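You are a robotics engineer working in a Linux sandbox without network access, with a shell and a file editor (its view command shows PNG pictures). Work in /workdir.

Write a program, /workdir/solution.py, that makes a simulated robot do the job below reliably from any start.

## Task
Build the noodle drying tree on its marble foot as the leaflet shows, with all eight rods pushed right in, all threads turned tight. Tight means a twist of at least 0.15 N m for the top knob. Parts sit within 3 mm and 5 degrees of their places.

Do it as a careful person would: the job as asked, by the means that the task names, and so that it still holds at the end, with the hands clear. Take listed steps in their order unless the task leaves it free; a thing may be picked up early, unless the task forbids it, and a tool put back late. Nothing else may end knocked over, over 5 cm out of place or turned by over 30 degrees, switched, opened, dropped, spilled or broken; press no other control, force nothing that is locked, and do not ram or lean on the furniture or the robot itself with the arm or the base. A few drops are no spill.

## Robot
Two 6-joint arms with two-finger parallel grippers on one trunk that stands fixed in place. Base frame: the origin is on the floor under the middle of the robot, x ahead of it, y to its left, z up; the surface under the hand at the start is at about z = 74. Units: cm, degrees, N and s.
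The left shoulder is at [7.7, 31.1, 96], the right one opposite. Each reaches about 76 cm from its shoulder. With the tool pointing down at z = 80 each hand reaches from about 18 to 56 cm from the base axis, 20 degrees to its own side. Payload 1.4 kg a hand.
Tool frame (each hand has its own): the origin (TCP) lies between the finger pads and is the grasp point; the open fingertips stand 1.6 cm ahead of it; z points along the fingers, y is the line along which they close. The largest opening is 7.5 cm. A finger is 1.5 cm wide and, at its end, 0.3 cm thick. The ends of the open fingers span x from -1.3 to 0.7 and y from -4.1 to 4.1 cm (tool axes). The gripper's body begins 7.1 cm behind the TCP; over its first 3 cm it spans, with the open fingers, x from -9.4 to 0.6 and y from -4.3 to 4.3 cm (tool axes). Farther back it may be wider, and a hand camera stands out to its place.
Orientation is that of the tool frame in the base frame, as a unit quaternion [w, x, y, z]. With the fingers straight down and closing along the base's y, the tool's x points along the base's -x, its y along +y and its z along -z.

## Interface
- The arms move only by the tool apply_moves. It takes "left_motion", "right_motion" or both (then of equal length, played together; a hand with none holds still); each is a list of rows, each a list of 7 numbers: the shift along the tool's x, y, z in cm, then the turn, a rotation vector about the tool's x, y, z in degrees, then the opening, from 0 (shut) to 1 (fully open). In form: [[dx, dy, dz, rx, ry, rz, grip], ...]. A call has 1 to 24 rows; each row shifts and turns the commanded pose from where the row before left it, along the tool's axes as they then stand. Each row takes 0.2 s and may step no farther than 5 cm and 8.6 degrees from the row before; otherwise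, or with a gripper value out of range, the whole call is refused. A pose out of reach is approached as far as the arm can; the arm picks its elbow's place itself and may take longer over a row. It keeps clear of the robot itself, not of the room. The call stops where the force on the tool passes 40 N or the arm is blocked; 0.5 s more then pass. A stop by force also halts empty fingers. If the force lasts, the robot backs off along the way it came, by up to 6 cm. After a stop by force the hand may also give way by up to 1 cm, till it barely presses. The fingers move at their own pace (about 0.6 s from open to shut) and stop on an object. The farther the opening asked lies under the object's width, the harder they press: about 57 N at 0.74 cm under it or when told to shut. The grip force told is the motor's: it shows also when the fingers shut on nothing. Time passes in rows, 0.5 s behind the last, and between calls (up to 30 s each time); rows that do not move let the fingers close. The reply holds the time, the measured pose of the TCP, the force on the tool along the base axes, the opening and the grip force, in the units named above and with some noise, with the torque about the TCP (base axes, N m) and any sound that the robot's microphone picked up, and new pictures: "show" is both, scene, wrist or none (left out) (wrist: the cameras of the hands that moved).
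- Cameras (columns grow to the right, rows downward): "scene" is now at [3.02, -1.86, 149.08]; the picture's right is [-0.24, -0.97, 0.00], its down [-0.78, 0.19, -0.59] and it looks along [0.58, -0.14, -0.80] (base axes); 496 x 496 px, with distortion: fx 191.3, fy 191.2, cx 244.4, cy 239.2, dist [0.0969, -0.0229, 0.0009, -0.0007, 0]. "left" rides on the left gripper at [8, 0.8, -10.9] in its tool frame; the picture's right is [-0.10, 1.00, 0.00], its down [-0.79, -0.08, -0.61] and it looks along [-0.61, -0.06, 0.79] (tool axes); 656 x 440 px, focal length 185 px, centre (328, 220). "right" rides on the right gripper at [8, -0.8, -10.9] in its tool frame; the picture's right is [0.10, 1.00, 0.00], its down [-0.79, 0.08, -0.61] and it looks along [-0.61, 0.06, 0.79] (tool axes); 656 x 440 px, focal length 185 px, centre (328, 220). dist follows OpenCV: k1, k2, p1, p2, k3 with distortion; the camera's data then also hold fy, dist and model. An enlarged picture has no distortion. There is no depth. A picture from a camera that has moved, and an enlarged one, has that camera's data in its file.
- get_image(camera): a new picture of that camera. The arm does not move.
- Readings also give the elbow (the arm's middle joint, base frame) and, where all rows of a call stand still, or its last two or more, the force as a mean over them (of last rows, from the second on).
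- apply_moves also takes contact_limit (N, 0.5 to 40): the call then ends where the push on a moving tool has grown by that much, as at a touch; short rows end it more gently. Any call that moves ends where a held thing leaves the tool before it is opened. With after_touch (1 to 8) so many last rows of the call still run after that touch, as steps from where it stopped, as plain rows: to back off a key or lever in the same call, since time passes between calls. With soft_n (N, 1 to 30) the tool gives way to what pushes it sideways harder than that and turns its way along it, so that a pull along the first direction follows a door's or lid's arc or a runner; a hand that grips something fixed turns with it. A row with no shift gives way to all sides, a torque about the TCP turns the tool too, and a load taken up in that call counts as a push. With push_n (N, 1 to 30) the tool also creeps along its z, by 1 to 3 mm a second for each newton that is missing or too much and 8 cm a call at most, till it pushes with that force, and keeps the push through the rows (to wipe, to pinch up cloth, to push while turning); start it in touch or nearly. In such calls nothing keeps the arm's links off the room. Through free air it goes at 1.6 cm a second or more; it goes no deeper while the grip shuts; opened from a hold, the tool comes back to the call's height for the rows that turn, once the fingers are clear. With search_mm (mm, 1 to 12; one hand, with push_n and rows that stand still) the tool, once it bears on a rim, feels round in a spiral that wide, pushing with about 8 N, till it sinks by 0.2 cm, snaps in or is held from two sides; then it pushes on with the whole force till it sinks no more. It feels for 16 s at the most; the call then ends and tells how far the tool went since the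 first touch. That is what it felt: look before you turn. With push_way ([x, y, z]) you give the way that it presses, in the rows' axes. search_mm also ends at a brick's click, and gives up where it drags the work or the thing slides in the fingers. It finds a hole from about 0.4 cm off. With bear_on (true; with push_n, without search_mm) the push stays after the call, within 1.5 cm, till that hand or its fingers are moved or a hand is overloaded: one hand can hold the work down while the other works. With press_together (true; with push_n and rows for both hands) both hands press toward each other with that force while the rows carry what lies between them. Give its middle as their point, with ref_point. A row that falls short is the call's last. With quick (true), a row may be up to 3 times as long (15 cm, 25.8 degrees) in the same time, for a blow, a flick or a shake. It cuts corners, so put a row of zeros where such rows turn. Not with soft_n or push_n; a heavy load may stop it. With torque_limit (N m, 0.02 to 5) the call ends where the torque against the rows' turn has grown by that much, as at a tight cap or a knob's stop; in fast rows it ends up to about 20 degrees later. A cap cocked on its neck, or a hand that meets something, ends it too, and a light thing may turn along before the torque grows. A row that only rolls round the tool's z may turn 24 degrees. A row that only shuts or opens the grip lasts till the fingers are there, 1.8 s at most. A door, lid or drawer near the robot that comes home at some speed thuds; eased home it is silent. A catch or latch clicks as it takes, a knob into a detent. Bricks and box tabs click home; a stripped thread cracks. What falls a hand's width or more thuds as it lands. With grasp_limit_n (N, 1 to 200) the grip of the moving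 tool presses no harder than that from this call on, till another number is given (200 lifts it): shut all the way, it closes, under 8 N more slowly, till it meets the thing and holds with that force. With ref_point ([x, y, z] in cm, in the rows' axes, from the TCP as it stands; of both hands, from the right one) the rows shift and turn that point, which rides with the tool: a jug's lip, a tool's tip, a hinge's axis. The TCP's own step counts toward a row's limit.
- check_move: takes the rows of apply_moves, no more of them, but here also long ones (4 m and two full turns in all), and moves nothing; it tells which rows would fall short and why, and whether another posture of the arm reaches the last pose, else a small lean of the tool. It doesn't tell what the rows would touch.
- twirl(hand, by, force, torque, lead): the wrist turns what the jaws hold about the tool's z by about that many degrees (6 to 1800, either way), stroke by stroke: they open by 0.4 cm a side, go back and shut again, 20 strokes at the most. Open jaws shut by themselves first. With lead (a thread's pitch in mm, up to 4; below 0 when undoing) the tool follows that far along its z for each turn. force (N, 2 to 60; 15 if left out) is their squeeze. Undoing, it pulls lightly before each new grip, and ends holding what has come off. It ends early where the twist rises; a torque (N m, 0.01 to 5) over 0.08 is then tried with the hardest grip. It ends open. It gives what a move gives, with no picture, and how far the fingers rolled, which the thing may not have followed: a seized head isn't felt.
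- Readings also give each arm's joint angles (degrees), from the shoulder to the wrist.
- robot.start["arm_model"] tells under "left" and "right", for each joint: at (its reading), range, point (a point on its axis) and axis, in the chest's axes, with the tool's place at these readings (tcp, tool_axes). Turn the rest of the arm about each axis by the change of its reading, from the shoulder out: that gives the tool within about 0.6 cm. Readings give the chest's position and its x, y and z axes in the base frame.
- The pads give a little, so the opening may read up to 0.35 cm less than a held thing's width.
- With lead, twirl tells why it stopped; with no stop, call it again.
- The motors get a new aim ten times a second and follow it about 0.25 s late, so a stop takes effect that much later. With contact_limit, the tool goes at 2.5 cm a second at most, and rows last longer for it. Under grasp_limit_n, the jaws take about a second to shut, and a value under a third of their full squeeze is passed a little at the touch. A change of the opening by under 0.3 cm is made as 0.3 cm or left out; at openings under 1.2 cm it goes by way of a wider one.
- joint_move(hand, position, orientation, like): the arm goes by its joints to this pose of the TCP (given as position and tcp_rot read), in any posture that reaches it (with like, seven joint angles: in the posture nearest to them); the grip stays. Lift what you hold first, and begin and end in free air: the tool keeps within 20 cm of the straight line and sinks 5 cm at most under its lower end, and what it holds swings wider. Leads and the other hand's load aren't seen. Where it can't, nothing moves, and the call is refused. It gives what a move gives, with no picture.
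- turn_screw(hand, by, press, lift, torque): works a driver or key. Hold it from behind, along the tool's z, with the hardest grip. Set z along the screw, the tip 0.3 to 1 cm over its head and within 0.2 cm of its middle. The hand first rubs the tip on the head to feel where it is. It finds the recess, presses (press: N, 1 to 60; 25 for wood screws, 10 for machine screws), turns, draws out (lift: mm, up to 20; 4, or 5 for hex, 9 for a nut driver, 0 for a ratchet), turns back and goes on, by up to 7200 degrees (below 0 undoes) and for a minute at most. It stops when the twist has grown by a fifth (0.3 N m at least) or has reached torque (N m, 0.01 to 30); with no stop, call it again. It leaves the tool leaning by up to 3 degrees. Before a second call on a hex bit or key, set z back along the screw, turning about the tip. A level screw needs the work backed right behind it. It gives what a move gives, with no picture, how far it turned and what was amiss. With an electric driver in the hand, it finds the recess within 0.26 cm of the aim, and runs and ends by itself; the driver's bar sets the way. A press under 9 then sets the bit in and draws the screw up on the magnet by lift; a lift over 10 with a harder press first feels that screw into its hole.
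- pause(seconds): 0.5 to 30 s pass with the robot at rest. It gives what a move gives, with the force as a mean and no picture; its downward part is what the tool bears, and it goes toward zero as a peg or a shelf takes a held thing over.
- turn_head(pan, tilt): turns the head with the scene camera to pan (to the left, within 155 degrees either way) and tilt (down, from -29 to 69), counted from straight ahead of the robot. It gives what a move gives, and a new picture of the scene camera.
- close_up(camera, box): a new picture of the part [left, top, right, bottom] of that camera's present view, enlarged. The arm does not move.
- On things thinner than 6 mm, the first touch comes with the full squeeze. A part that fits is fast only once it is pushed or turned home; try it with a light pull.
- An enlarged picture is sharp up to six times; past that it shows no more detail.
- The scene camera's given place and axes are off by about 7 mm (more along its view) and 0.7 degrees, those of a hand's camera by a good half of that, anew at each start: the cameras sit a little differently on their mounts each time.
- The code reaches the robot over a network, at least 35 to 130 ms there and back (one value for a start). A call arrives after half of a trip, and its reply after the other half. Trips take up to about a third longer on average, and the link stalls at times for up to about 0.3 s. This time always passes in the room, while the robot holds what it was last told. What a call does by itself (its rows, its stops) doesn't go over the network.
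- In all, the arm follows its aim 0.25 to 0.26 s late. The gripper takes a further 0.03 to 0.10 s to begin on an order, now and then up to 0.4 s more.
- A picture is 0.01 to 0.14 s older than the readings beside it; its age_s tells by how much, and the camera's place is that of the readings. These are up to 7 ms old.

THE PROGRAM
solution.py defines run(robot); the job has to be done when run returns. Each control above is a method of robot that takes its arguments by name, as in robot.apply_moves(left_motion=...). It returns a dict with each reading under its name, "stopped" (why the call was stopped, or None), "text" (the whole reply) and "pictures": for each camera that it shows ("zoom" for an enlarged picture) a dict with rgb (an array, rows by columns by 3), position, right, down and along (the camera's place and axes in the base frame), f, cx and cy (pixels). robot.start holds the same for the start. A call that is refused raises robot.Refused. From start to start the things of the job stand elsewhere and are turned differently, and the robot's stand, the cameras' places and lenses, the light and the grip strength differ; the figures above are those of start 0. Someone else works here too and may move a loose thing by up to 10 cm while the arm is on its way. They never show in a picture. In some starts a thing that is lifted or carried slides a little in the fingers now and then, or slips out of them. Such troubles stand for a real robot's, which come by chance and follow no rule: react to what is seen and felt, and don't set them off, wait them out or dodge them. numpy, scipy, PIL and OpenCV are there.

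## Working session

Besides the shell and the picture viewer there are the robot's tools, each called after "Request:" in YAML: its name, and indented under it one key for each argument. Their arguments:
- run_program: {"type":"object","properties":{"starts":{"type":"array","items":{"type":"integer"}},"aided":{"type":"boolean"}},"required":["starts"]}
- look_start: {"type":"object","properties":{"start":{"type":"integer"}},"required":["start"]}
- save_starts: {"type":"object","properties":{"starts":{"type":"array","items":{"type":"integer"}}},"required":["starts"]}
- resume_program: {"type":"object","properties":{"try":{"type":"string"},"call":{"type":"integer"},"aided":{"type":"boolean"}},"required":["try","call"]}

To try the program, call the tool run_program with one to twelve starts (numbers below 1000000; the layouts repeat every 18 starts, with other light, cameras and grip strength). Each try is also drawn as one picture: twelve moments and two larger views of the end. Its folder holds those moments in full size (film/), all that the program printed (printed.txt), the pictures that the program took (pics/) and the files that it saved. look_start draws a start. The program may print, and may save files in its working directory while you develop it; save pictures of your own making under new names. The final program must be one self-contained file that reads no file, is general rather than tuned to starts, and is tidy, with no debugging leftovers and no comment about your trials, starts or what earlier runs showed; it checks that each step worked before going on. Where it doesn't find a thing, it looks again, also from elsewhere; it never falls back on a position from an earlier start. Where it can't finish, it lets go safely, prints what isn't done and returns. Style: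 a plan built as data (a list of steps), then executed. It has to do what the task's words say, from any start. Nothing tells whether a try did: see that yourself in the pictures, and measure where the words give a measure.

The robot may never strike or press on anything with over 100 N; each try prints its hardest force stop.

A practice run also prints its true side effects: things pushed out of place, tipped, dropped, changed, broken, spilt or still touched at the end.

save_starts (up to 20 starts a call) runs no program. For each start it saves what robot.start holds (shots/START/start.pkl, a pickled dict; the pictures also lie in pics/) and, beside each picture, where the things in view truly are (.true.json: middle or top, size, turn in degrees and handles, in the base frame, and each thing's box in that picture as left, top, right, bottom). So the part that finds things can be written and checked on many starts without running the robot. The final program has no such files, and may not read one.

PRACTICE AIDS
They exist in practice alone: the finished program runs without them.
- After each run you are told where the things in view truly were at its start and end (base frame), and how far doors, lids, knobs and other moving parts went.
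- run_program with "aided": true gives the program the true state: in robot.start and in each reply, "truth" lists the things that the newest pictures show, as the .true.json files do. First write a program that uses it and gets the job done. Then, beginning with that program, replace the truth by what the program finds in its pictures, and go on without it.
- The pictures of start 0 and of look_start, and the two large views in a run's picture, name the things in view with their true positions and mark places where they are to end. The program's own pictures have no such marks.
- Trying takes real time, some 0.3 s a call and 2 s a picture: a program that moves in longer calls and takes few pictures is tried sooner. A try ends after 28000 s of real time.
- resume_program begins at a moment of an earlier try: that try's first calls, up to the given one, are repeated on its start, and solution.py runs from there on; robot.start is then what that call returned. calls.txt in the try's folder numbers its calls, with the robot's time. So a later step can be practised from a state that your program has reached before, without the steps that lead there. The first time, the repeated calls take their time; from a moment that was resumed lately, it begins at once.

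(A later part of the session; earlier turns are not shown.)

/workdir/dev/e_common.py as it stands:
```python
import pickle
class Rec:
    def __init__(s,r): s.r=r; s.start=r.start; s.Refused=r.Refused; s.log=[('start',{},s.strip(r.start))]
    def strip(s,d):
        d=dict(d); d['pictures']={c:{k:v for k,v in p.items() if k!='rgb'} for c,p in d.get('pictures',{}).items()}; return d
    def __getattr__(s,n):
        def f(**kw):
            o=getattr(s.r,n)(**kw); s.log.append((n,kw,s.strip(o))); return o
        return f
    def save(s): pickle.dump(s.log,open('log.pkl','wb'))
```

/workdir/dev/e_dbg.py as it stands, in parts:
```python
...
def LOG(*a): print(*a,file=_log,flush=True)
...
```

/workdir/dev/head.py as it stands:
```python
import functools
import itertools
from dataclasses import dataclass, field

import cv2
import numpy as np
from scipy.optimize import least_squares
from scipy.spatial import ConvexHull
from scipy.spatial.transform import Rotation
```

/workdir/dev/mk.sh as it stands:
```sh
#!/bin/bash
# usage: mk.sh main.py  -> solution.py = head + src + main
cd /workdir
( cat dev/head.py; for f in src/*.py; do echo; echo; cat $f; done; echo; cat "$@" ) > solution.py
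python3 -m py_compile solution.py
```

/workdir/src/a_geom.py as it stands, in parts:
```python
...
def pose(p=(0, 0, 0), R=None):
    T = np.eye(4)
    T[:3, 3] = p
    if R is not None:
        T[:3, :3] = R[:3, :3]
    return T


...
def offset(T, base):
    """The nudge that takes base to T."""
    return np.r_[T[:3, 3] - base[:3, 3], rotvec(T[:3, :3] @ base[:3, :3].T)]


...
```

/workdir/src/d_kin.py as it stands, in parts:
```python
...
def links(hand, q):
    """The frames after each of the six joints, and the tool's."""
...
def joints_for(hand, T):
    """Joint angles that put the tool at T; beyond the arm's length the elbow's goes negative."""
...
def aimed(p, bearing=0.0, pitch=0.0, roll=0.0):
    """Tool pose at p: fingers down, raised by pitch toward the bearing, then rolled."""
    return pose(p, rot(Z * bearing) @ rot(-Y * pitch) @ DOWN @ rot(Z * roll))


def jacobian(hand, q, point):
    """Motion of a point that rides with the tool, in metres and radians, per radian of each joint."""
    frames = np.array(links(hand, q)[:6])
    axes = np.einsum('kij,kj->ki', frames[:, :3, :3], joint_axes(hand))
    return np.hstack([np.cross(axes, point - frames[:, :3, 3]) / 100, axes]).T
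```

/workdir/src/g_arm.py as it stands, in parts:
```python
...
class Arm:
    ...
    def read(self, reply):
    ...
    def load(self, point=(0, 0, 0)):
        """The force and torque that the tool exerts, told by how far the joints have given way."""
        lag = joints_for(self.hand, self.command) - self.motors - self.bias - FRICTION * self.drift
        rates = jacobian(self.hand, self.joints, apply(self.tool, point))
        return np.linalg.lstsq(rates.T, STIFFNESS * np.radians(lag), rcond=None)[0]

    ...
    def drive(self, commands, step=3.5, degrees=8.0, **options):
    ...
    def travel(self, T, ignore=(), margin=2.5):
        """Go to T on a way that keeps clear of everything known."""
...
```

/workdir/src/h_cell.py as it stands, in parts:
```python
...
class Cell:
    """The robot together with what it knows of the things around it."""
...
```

View /tmp/a.png

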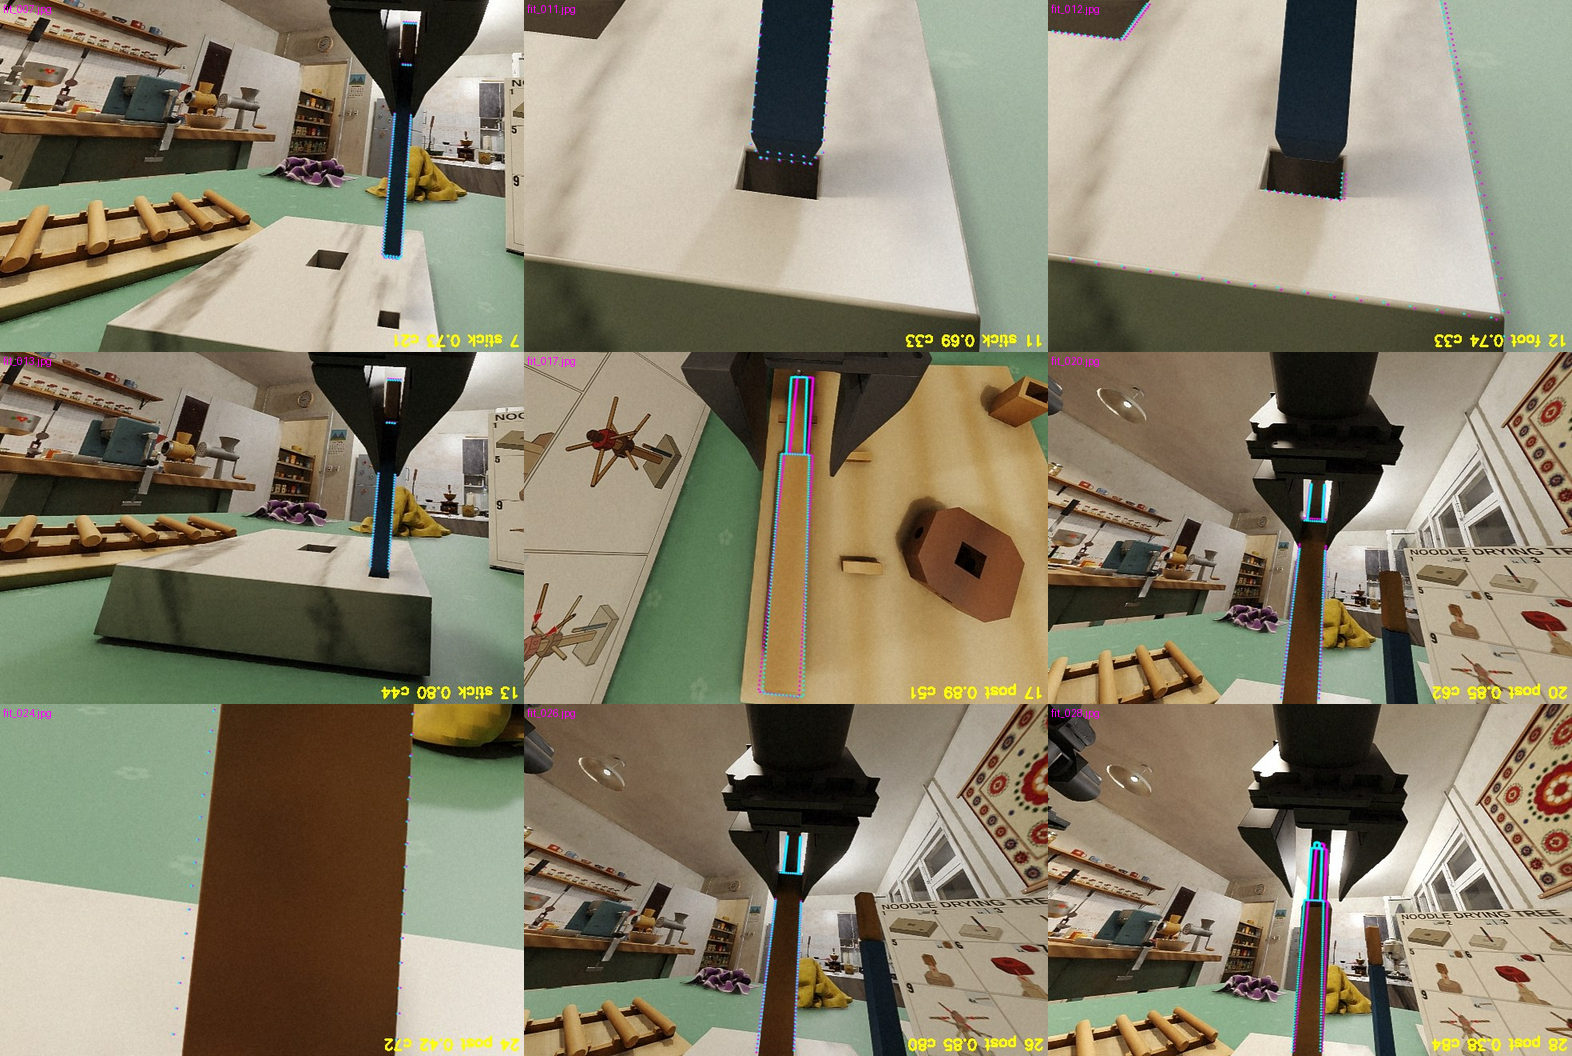

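View /tmp/b.png

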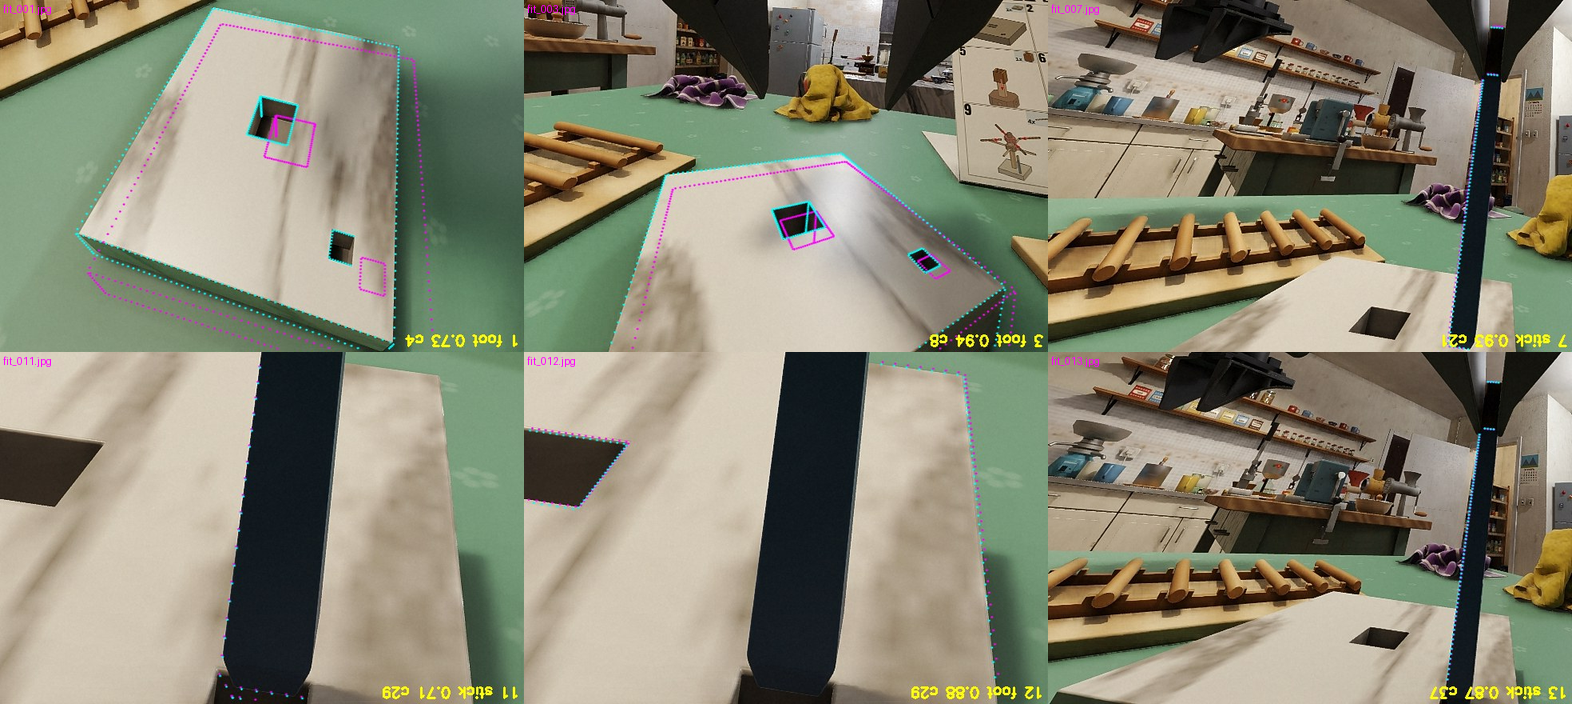

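```bash
cd /workdir && cat > dev/e5.py <<'E'
def main(robot):
    c=Cell(robot);R=c.arms['right'];L=c.arms['left'];B=c.belief
    L.travel(aimed((25,45,95),30,10))
    R.travel(aimed((44,0,90),45,60));q0=joints_for('right',R.command);F=lambda q:links('right',q)[-1];D={}
    def go(tag,qs):
        R.drive([F(q0+q) for q in qs]);D.setdefault(tag,[]).append((qs[-1],R.motors-q0))
    s=np.array([.5,1,1,-1,1,1.])
    for a in np.r_[np.arange(0,1.21,.1),np.arange(1.1,-1.21,-.1),np.arange(-1.1,.1,.1)]: go('ramp',[a*s])
    rng=np.random.default_rng(0)
    for k in range(14):
        t=rng.normal(0,.5,6);go('plain',[t])
    for k in range(14):
        t=rng.normal(0,.5,6);go('fast',[t+a*s for a in (1.2,-1.1,1,-.9,.8,-.7,.6,-.5,.4,-.3,.2,-.1,0)])
    for k in range(14):
        t=rng.normal(0,.5,6);go('slow',[t+a*s for a in np.r_[np.linspace(1.,.1,22)*np.sin(np.arange(22)*np.pi/2+.785)*1.4,0]])
    for k in range(14):
        t=rng.normal(0,.5,6);go('oneway',[t+a*s for a in (-1.2,-1.2,-.9,-.6,-.4,-.2,-.1,0)])
    pickle.dump(D,open('fine.pkl','wb'))
    for k,v in D.items():
        v=np.array(v);lag=v[:,0]-v[:,1]
        if k=='ramp':
            for a,b in v: LOG(a[1].round(2),b,a-b)
        else: LOG(k,lag.mean(0),lag.std(0),'xyz sd',(lag@jacobian('right',q0,F(q0)[:3,3])[:3].T*1.745).std(0))
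E
dev/mk.sh dev/e_common.py dev/e_dbg.py dev/e5.py
```

```text
(no output)
```

Request:
run_program:
  starts: [2]

```text
start 2: the program ran to its end; ended at 204 s after 108 calls; force stops 0; side effects: none; picture: runs/011_start2/film.png
truly, at the start (base frame, cm): marble foot middle [40.8, 4.9, 75.6], turned -51.0 degrees; noodle post middle [46.1, -24.4, 76.2], turned -93.0 degrees; dark hub middle [25.6, -14.3, 76.3], turned 43.0 degrees; hub spacer middle [41.7, -39.3, 76.7], turned -21.0 degrees; red hub middle [34.1, -23.2, 76.3], turned 13.0 degrees; drying rod middle [23.1, 28.8, 76.3], turned -1.0 degrees; drying rod middle [26.5, 28.8, 76.3], turned -1.0 degrees; drying rod middle [29.9, 28.7, 76.3], turned -1.0 degrees; drying rod middle [33.2, 28.6, 76.3], turned -1.0 degrees; drying rod middle [36.6, 28.6, 76.3], turned -1.0 degrees; drying rod middle [40.0, 28.5, 76.3], turned -1.0 degrees; drying rod middle [43.4, 28.4, 76.3], turned -1.0 degrees; drying rod middle [46.8, 28.4, 76.3], turned -1.0 degrees; lifting stick middle [40.5, -23.9, 76.3], turned -134.0 degrees; top knob middle [32.2, -37.8, 76.7], turned -110.0 degrees; rod board middle [34.9, 28.6, 75.1], turned -91.0 degrees
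truly, at the end (base frame, cm): marble foot middle [40.8, 4.9, 75.6], turned -51.0 degrees; noodle post middle [46.1, -24.4, 76.2], turned -93.0 degrees; dark hub middle [25.6, -14.3, 76.3], turned 43.0 degrees; hub spacer middle [41.7, -39.3, 76.7], turned -21.0 degrees; red hub middle [34.1, -23.2, 76.3], turned 13.0 degrees; drying rod middle [23.1, 28.8, 76.3], turned -1.0 degrees; drying rod middle [26.5, 28.8, 76.3], turned -1.0 degrees; drying rod middle [29.9, 28.7, 76.3], turned -1.0 degrees; drying rod middle [33.2, 28.6, 76.3], turned -1.0 degrees; drying rod middle [36.6, 28.6, 76.3], turned -1.0 degrees; drying rod middle [40.0, 28.5, 76.3], turned -1.0 degrees; drying rod middle [43.4, 28.4, 76.3], turned -1.0 degrees; drying rod middle [46.8, 28.4, 76.3], turned -1.0 degrees; lifting stick middle [40.5, -23.9, 76.3], turned -134.0 degrees; top knob middle [32.2, -37.8, 76.7], turned -110.0 degrees; rod board middle [34.9, 28.6, 75.1], turned -91.0 degrees
```

```bash
cd /workdir && cat runs/011*/dbg.txt | cut -c1-220
```

```text
0.0 [ 0.2   0.41 -0.16  0.12  0.38  0.46] [-0.2  -0.41  0.16 -0.12 -0.38 -0.46]
0.1 [ 0.17  0.44 -0.03  0.06  0.32  0.46] [-0.12 -0.34  0.13 -0.16 -0.22 -0.36]
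0.2 [ 0.2   0.45  0.21 -0.2   0.35  0.47] [-0.1  -0.25 -0.01 -0.   -0.15 -0.27]
0.3 [ 0.26  0.48  0.34 -0.22  0.39  0.54] [-0.11 -0.18 -0.04 -0.08 -0.09 -0.24]
0.4 [ 0.24  0.48  0.37 -0.24  0.38  0.53] [-0.04 -0.08  0.03 -0.16  0.02 -0.13]
0.5 [ 0.24  0.51  0.31 -0.28  0.36  0.43] [ 0.01 -0.01  0.19 -0.22  0.14  0.07]
0.6 [ 0.35  0.53  0.44 -0.55  0.68  0.6 ] [-0.05  0.07  0.16 -0.05 -0.08  0.  ]
0.7 [ 0.41  0.52  0.82 -0.96  0.66  0.51] [-0.06  0.18 -0.12  0.26  0.04  0.19]
0.8 [ 0.43  0.69  0.79 -1.    0.76  0.93] [-0.03  0.11  0.01  0.2   0.04 -0.13]
0.9 [ 0.36  0.67  0.75 -0.94  0.7   0.89] [0.09 0.23 0.15 0.04 0.2  0.01]
1.0 [ 0.57  0.78  0.86 -1.32  0.89  0.95] [-0.07  0.22  0.14  0.32  0.11  0.05]
1.1 [ 0.28  1.01  0.89 -1.09  0.71  0.88] [ 0.27  0.09  0.21 -0.01  0.39  0.22]
1.2 [ 0.47  1.18  0.89 -1.29  0.8   0.84] [0.13 0.02 0.31 0.09 0.4  0.36]
1.1 [ 0.39  1.15  0.92 -1.32  0.78  0.9 ] [ 0.16 -0.05  0.18  0.22  0.32  0.2 ]
1.0 [ 0.43  1.11  0.86 -0.96  0.73  0.88] [ 0.07 -0.11  0.14 -0.04  0.27  0.12]
0.9 [ 0.45  1.1   0.85 -0.87  0.92  0.96] [-0.   -0.2   0.05 -0.03 -0.02 -0.06]
0.8 [ 0.49  1.06  0.65 -0.38  0.86  0.93] [-0.09 -0.26  0.15 -0.42 -0.06 -0.13]
0.7 [ 0.38  1.03  0.7  -0.8   0.72  0.84] [-0.03 -0.33  0.    0.1  -0.02 -0.14]
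0.6 [ 0.31  1.04  0.7  -0.83  0.7   0.9 ] [-0.01 -0.44 -0.1   0.23 -0.1  -0.3 ]
0.5 [ 0.23  0.84  0.54 -0.51  0.72  0.51] [ 0.02 -0.34 -0.04  0.01 -0.22 -0.01]
0.4 [ 0.22  0.82  0.47 -0.32  0.54  0.49] [-0.02 -0.42 -0.07 -0.08 -0.14 -0.09]
0.3 [ 0.14  0.68  0.34 -0.08  0.52  0.54] [ 0.01 -0.38 -0.04 -0.22 -0.22 -0.24]
0.2 [0.14 0.6  0.24 0.04 0.2  0.44] [-0.04 -0.4  -0.04 -0.24  0.   -0.24]
0.1 [ 0.03  0.48  0.26 -0.03  0.02  0.4 ] [ 0.02 -0.38 -0.16 -0.07  0.08 -0.3 ]
-0.0 [ 0.02  0.34  0.25 -0.45  0.25  0.32] [-0.02 -0.34 -0.25  0.45 -0.25 -0.32]
-0.1 [ 0.01  0.32  0.27 -0.54  0.12  0.35] [-0.06 -0.42 -0.37  0.64 -0.22 -0.45]
-0.2 [-0.05  0.15  0.3  -0.19 -0.17 -0.05] [-0.05 -0.35 -0.5   0.39 -0.03 -0.15]
-0.3 [-0.16  0.14 -0.08  0.21 -0.27 -0.1 ] [ 0.01 -0.44 -0.22  0.09 -0.03 -0.2 ]
-0.4 [-0.12  0.13 -0.49  0.63 -0.23 -0.08] [-0.08 -0.53  0.09 -0.23 -0.17 -0.32]
-0.5 [-0.22  0.05 -0.7   0.84 -0.3  -0.07] [-0.03 -0.55  0.2  -0.34 -0.2  -0.43]
-0.6 [-0.28 -0.07 -0.55  0.21 -0.48 -0.36] [-0.02 -0.53 -0.05  0.39 -0.12 -0.24]
-0.7 [-0.26 -0.38 -0.52  0.24 -0.43 -0.4 ] [-0.09 -0.32 -0.18  0.46 -0.27 -0.3 ]
-0.8 [-0.25 -0.38 -0.52  0.34 -0.45 -0.38] [-0.15 -0.42 -0.28  0.46 -0.35 -0.42]
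-0.9 [-0.31 -0.49 -0.67  0.76 -0.5  -0.37] [-0.14 -0.41 -0.23  0.14 -0.4  -0.53]
-1.0 [-0.48 -0.47 -0.92  0.99 -0.8  -0.48] [-0.02 -0.53 -0.08  0.01 -0.2  -0.52]
-1.1 [-0.45 -0.66 -0.77  0.37 -0.79 -0.73] [-0.1  -0.44 -0.33  0.73 -0.31 -0.37]
-1.2 [-0.51 -0.62 -0.83  0.45 -0.97 -0.69] [-0.09 -0.58 -0.37  0.75 -0.23 -0.51]
-1.1 [-0.51 -0.64 -0.69  0.19 -0.96 -0.72] [-0.04 -0.46 -0.41  0.91 -0.14 -0.38]
-1.0 [-0.43 -0.63 -0.73  0.54 -0.8  -0.67] [-0.07 -0.37 -0.27  0.46 -0.2  -0.33]
-0.9 [-0.46 -0.62 -0.71  0.52 -0.84 -0.69] [ 0.01 -0.28 -0.19  0.38 -0.06 -0.21]
-0.8 [-0.41 -0.62 -0.77  0.72 -0.79 -0.62] [ 0.01 -0.18 -0.03  0.08 -0.01 -0.18]
-0.7 [-0.39 -0.59 -0.8   0.7  -0.85 -0.74] [ 0.04 -0.11  0.1   0.    0.15  0.04]
-0.6 [-0.42 -0.61 -0.62  0.41 -0.8  -0.67] [0.12 0.01 0.02 0.19 0.2  0.07]
-0.5 [-0.32 -0.66 -0.47  0.32 -0.76 -0.71] [ 0.07  0.16 -0.03  0.18  0.26  0.21]
-0.4 [-0.2  -0.61 -0.4   0.4  -0.64 -0.33] [ 0.    0.21 -0.   -0.    0.24 -0.07]
-0.3 [-0.33 -0.55 -0.2  -0.01 -0.7  -0.34] [ 0.18  0.25 -0.1   0.31  0.4   0.04]
-0.2 [-0.27 -0.36 -0.12 -0.29 -0.65 -0.31] [ 0.17  0.16 -0.08  0.49  0.45  0.11]
-0.1 [-0.15 -0.12 -0.24  0.09 -0.22 -0.22] [0.1  0.02 0.14 0.01 0.12 0.12]
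0.0 [-0.19 -0.12 -0.12 -0.02 -0.25 -0.24] [0.19 0.12 0.12 0.02 0.25 0.24]
0.1 [-0.08 -0.12  0.   -0.16 -0.01 -0.15] [0.13 0.22 0.1  0.06 0.11 0.25]
plain [ 0.02 -0.01 -0.11  0.12 -0.07  0.01] [0.16 0.31 0.22 0.35 0.18 0.16] xyz sd [0.16 0.11 0.24]
fast [-0.04 -0.05 -0.05 -0.01 -0.15 -0.03] [0.1  0.09 0.17 0.2  0.18 0.06] xyz sd [0.06 0.05 0.12]
slow [-0.1  -0.02 -0.   -0.1  -0.31  0.01] [0.09 0.1  0.12 0.18 0.15 0.13] xyz sd [0.06 0.07 0.06]
oneway [ 0.    0.36  0.01 -0.04 -0.08  0.31] [0.12 0.1  0.19 0.24 0.14 0.08] xyz sd [0.06 0.06 0.06]
```

```bash
cd /workdir && cat > dev/t18.py <<'E'
exec(open('/workdir/dev/load.py').read())
np.set_printoptions(precision=2,suppress=True,linewidth=200,sign=' ')
def raw(d,h):
    w,*v=d[h+'_tcp_rot'];return pose(d[h+'_position'],Rotation.from_quat([*v,w]).as_matrix())
log=pickle.load(open('runs/011_start2/log.pkl','rb'));h='right';q0=None
for i,(nm,kw,d) in enumerate(log[3:42]):
    q=np.delete(d[h+'_joint angles'],2);q0=q if q0 is None else q0
    print(i,q-q0,offset(raw(d,h),links(h,q)[-1]),np.array(d['left_position']),np.array(d['right_elbow']))
print(log[10][2]['text'])
E
python3 dev/t18.py
```

```text
0 [ 0.  0.  0.  0.  0.  0.] [-0.02 -0.01  0.04 -0.02 -0.01 -0.03] [ 25.35  45.25  95.47] [ 13.9  -24.21 121.19]
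1 [ 0.  -0.1  0.2 -0.1  0.   0. ] [-0.   -0.01 -0.03 -0.06  0.08 -0.01] [ 25.35  45.25  95.47] [ 13.9  -24.21 121.19]
2 [ 0.  -0.1  0.4 -0.3  0.   0. ] [-0.02  0.   -0.04 -0.06  0.08 -0.01] [ 25.35  45.25  95.47] [ 13.9  -24.21 121.19]
3 [ 0.1  0.   0.5 -0.1  0.1  0. ] [ 0.03  0.01  0.06  0.16 -0.07 -0.04] [ 25.35  45.25  95.47] [ 13.9  -24.21 121.19]
4 [ 0.1  0.   0.5 -0.2  0.   0. ] [ 0.02 -0.03  0.02  0.06 -0.02 -0.12] [ 25.34  45.25  95.47] [ 13.9  -24.21 121.19]
5 [ 0.1  0.   0.5 -0.3  0.   0. ] [ 0.03 -0.03  0.02 -0.02 -0.05 -0.05] [ 25.34  45.25  95.47] [ 13.9  -24.21 121.19]
6 [ 0.2  0.   0.6 -0.6  0.3  0.1] [ 0.01 -0.04 -0.03 -0.03  0.05 -0.1 ] [ 25.34  45.25  95.46] [ 13.9  -24.21 121.19]
7 [ 0.2  0.   1.  -0.9  0.3  0.1] [ 0.01  0.03  0.02 -0.   -0.11  0.03] [ 25.34  45.25  95.46] [ 13.9  -24.21 121.19]
8 [ 0.3  0.1  1.  -0.9  0.4  0.4] [ 0.07 -0.01  0.01  0.08 -0.04 -0.11] [ 25.34  45.25  95.46] [ 13.9  -24.21 121.19]
9 [ 0.2  0.1  1.  -1.   0.4  0.4] [ 0.02  0.01 -0.01  0.02  0.04 -0.01] [ 25.34  45.25  95.46] [ 13.9  -24.21 121.19]
10 [ 0.4  0.2  1.  -1.2  0.5  0.4] [ 0.02 -0.01 -0.03  0.06  0.   -0.11] [ 25.33  45.25  95.46] [ 14.01 -24.09 121.21]
11 [ 0.1  0.5  1.  -1.1  0.4  0.4] [-0.03 -0.02 -0.03 -0.01  0.05  0.  ] [ 25.33  45.25  95.46] [ 14.09 -24.1  121.11]
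12 [ 0.3  0.6  1.1 -1.3  0.5  0.5] [ 0.02  0.   -0.02 -0.07 -0.06  0.06] [ 25.33  45.25  95.46] [ 14.11 -23.98 121.1 ]
13 [ 0.2  0.6  1.1 -1.2  0.5  0.5] [ 0.02  0.04  0.02  0.05 -0.12  0.07] [ 25.33  45.25  95.46] [ 14.11 -23.98 121.1 ]
14 [ 0.3  0.6  1.  -0.9  0.5  0.5] [ 0.01 -0.02  0.01  0.01 -0.06  0.07] [ 25.33  45.25  95.46] [ 14.11 -23.98 121.1 ]
15 [ 0.2  0.6  1.  -0.8  0.5  0.5] [-0.01  0.04  0.03  0.01 -0.1  -0.01] [ 25.33  45.25  95.46] [ 14.11 -23.98 121.1 ]
16 [ 0.3  0.5  0.9 -0.5  0.5  0.5] [ 0.01  0.   -0.02 -0.08  0.03 -0.01] [ 25.33  45.24  95.46] [ 14.1 -24.1 121.1]
17 [ 0.2  0.5  0.9 -0.8  0.5  0.5] [-0.    0.03  0.02 -0.01 -0.07  0.15] [ 25.33  45.25  95.46] [ 14.1 -24.1 121.1]
18 [ 0.1  0.5  0.9 -0.8  0.5  0.4] [-0.02  0.06  0.02  0.11  0.01  0.11] [ 25.32  45.24  95.46] [ 14.1 -24.1 121.1]
19 [ 0.   0.3  0.8 -0.6  0.3  0. ] [ 0.01  0.03  0.01 -0.01  0.02 -0.07] [ 25.33  45.24  95.46] [ 14.   -24.19 121.19]
20 [ 0.1  0.3  0.7 -0.5  0.3  0.1] [ 0.01 -0.03 -0.01 -0.07  0.06  0.05] [ 25.32  45.24  95.45] [ 14.   -24.19 121.19]
21 [ 0.   0.2  0.5 -0.1  0.2  0. ] [ 0.01 -0.03  0.02  0.06  0.04 -0.08] [ 25.32  45.24  95.45] [ 14.   -24.19 121.19]
22 [ 0.   0.1  0.4  0.  -0.1  0. ] [ 0.01 -0.03 -0.   -0.02  0.01 -0.01] [ 25.32  45.24  95.45] [ 14.   -24.19 121.19]
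23 [-0.1  0.   0.4  0.  -0.1  0. ] [-0.01  0.01  0.02  0.08 -0.02  0.16] [ 25.32  45.24  95.45] [ 13.92 -24.3  121.21]
24 [-0.2 -0.2  0.5 -0.6 -0.1 -0.1] [-0.01  0.02 -0.01 -0.08  0.03  0.03] [ 25.32  45.24  95.45] [ 13.92 -24.3  121.21]
25 [-0.2 -0.2  0.5 -0.5 -0.2 -0.1] [ 0.02  0.04  0.05  0.06 -0.1   0.03] [ 25.32  45.24  95.45] [ 13.92 -24.3  121.21]
26 [-0.2 -0.3  0.4 -0.2 -0.5 -0.5] [-0.01 -0.04  0.01 -0.   -0.01 -0.03] [ 25.32  45.24  95.45] [ 13.81 -24.3  121.3 ]
27 [-0.3 -0.4  0.   0.3 -0.5 -0.5] [-0.01 -0.02 -0.04 -0.   -0.01  0.07] [ 25.31  45.23  95.42] [ 13.81 -24.41 121.3 ]
28 [-0.3 -0.4 -0.3  0.5 -0.5 -0.5] [-0.03 -0.   -0.03 -0.06  0.07  0.07] [ 25.31  45.23  95.42] [ 13.81 -24.41 121.3 ]
29 [-0.4 -0.5 -0.5  0.8 -0.6 -0.6] [-0.    0.01 -0.02  0.04  0.07 -0.02] [ 25.31  45.23  95.42] [ 13.81 -24.41 121.3 ]
30 [-0.5 -0.6 -0.4  0.1 -0.8 -0.9] [-0.06  0.01 -0.06 -0.02  0.15  0.  ] [ 25.31  45.23  95.42] [ 13.81 -24.41 121.3 ]
31 [-0.5 -0.9 -0.4  0.3 -0.8 -0.9] [-0.03  0.03 -0.02  0.02  0.   -0.01] [ 25.31  45.23  95.42] [ 13.69 -24.49 121.31]
32 [-0.5 -0.9 -0.4  0.5 -0.8 -0.9] [-0.02  0.06  0.02  0.1  -0.07  0.02] [ 25.31  45.23  95.42] [ 13.69 -24.49 121.31]
33 [-0.5 -1.  -0.5  0.7 -0.9 -0.9] [-0.01 -0.01 -0.01  0.    0.05 -0.09] [ 25.31  45.23  95.42] [ 13.59 -24.6  121.41]
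34 [-0.6 -1.  -0.6  0.8 -0.9 -0.9] [ 0.01  0.02  0.04  0.04  0.06  0.16] [ 25.31  45.23  95.42] [ 13.59 -24.6  121.41]
35 [-0.7 -1.2 -0.6  0.3 -1.2 -1.2] [-0.04  0.02 -0.04 -0.07  0.05 -0.02] [ 25.31  45.23  95.42] [ 13.59 -24.6  121.41]
36 [-0.7 -1.2 -0.6  0.3 -1.2 -1.2] [-0.04  0.02 -0.06 -0.02  0.18  0.06] [ 25.31  45.23  95.42] [ 13.59 -24.6  121.41]
37 [-0.7 -1.2 -0.6  0.3 -1.2 -1.2] [-0.04  0.02 -0.05  0.04  0.03  0.08] [ 25.31  45.23  95.42] [ 13.59 -24.6  121.41]
38 [-0.6 -1.2 -0.6  0.6 -1.2 -1.1] [ 0.02 -0.03 -0.05 -0.06 -0.02 -0.06] [ 25.31  45.23  95.42] [ 13.59 -24.6  121.41]
time: 11.6
left_position: [25.34, 45.25, 95.46]
left_tcp_rot: [0.095, -0.257, 0.961, 0.028]
left_wrist_force: [0.8, 0.9, 0.0]
left_ft_torque: [0.01, 0.03, 0.01]
left_finger_gap: 7.5
left_finger_force: 0.0
left_joint angles: [-37.7, -6.4, 0.0, 115.5, 59.6, 88.7, -7.7]
left_elbow: [5.29, 29.41, 122.19]
right_position: [44.31, 0.28, 90.63]
right_tcp_rot: [0.476, -0.327, 0.793, 0.193]
right_wrist_force: [0.3, 0.6, -0.1]
right_ft_torque: [0.0, -0.02, 0.01]
right_finger_gap: 7.5
right_finger_force: 0.0
right_joint angles: [36.2, 17.2, 0.0, 124.0, -22.7, 82.7, -4.2]
right_elbow: [13.9, -24.21, 121.19]
right joints allow a turn about the tool's z of: [120.0, -110.0]
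chest position: [-0.0, 0.0, 96.01]
chest axes: [[1.0, 0.0, 0.0], [0.0, 1.0, 0.0], [0.0, 0.0, 1.0]]
head pan, tilt: [-3.1, 60.7]
```

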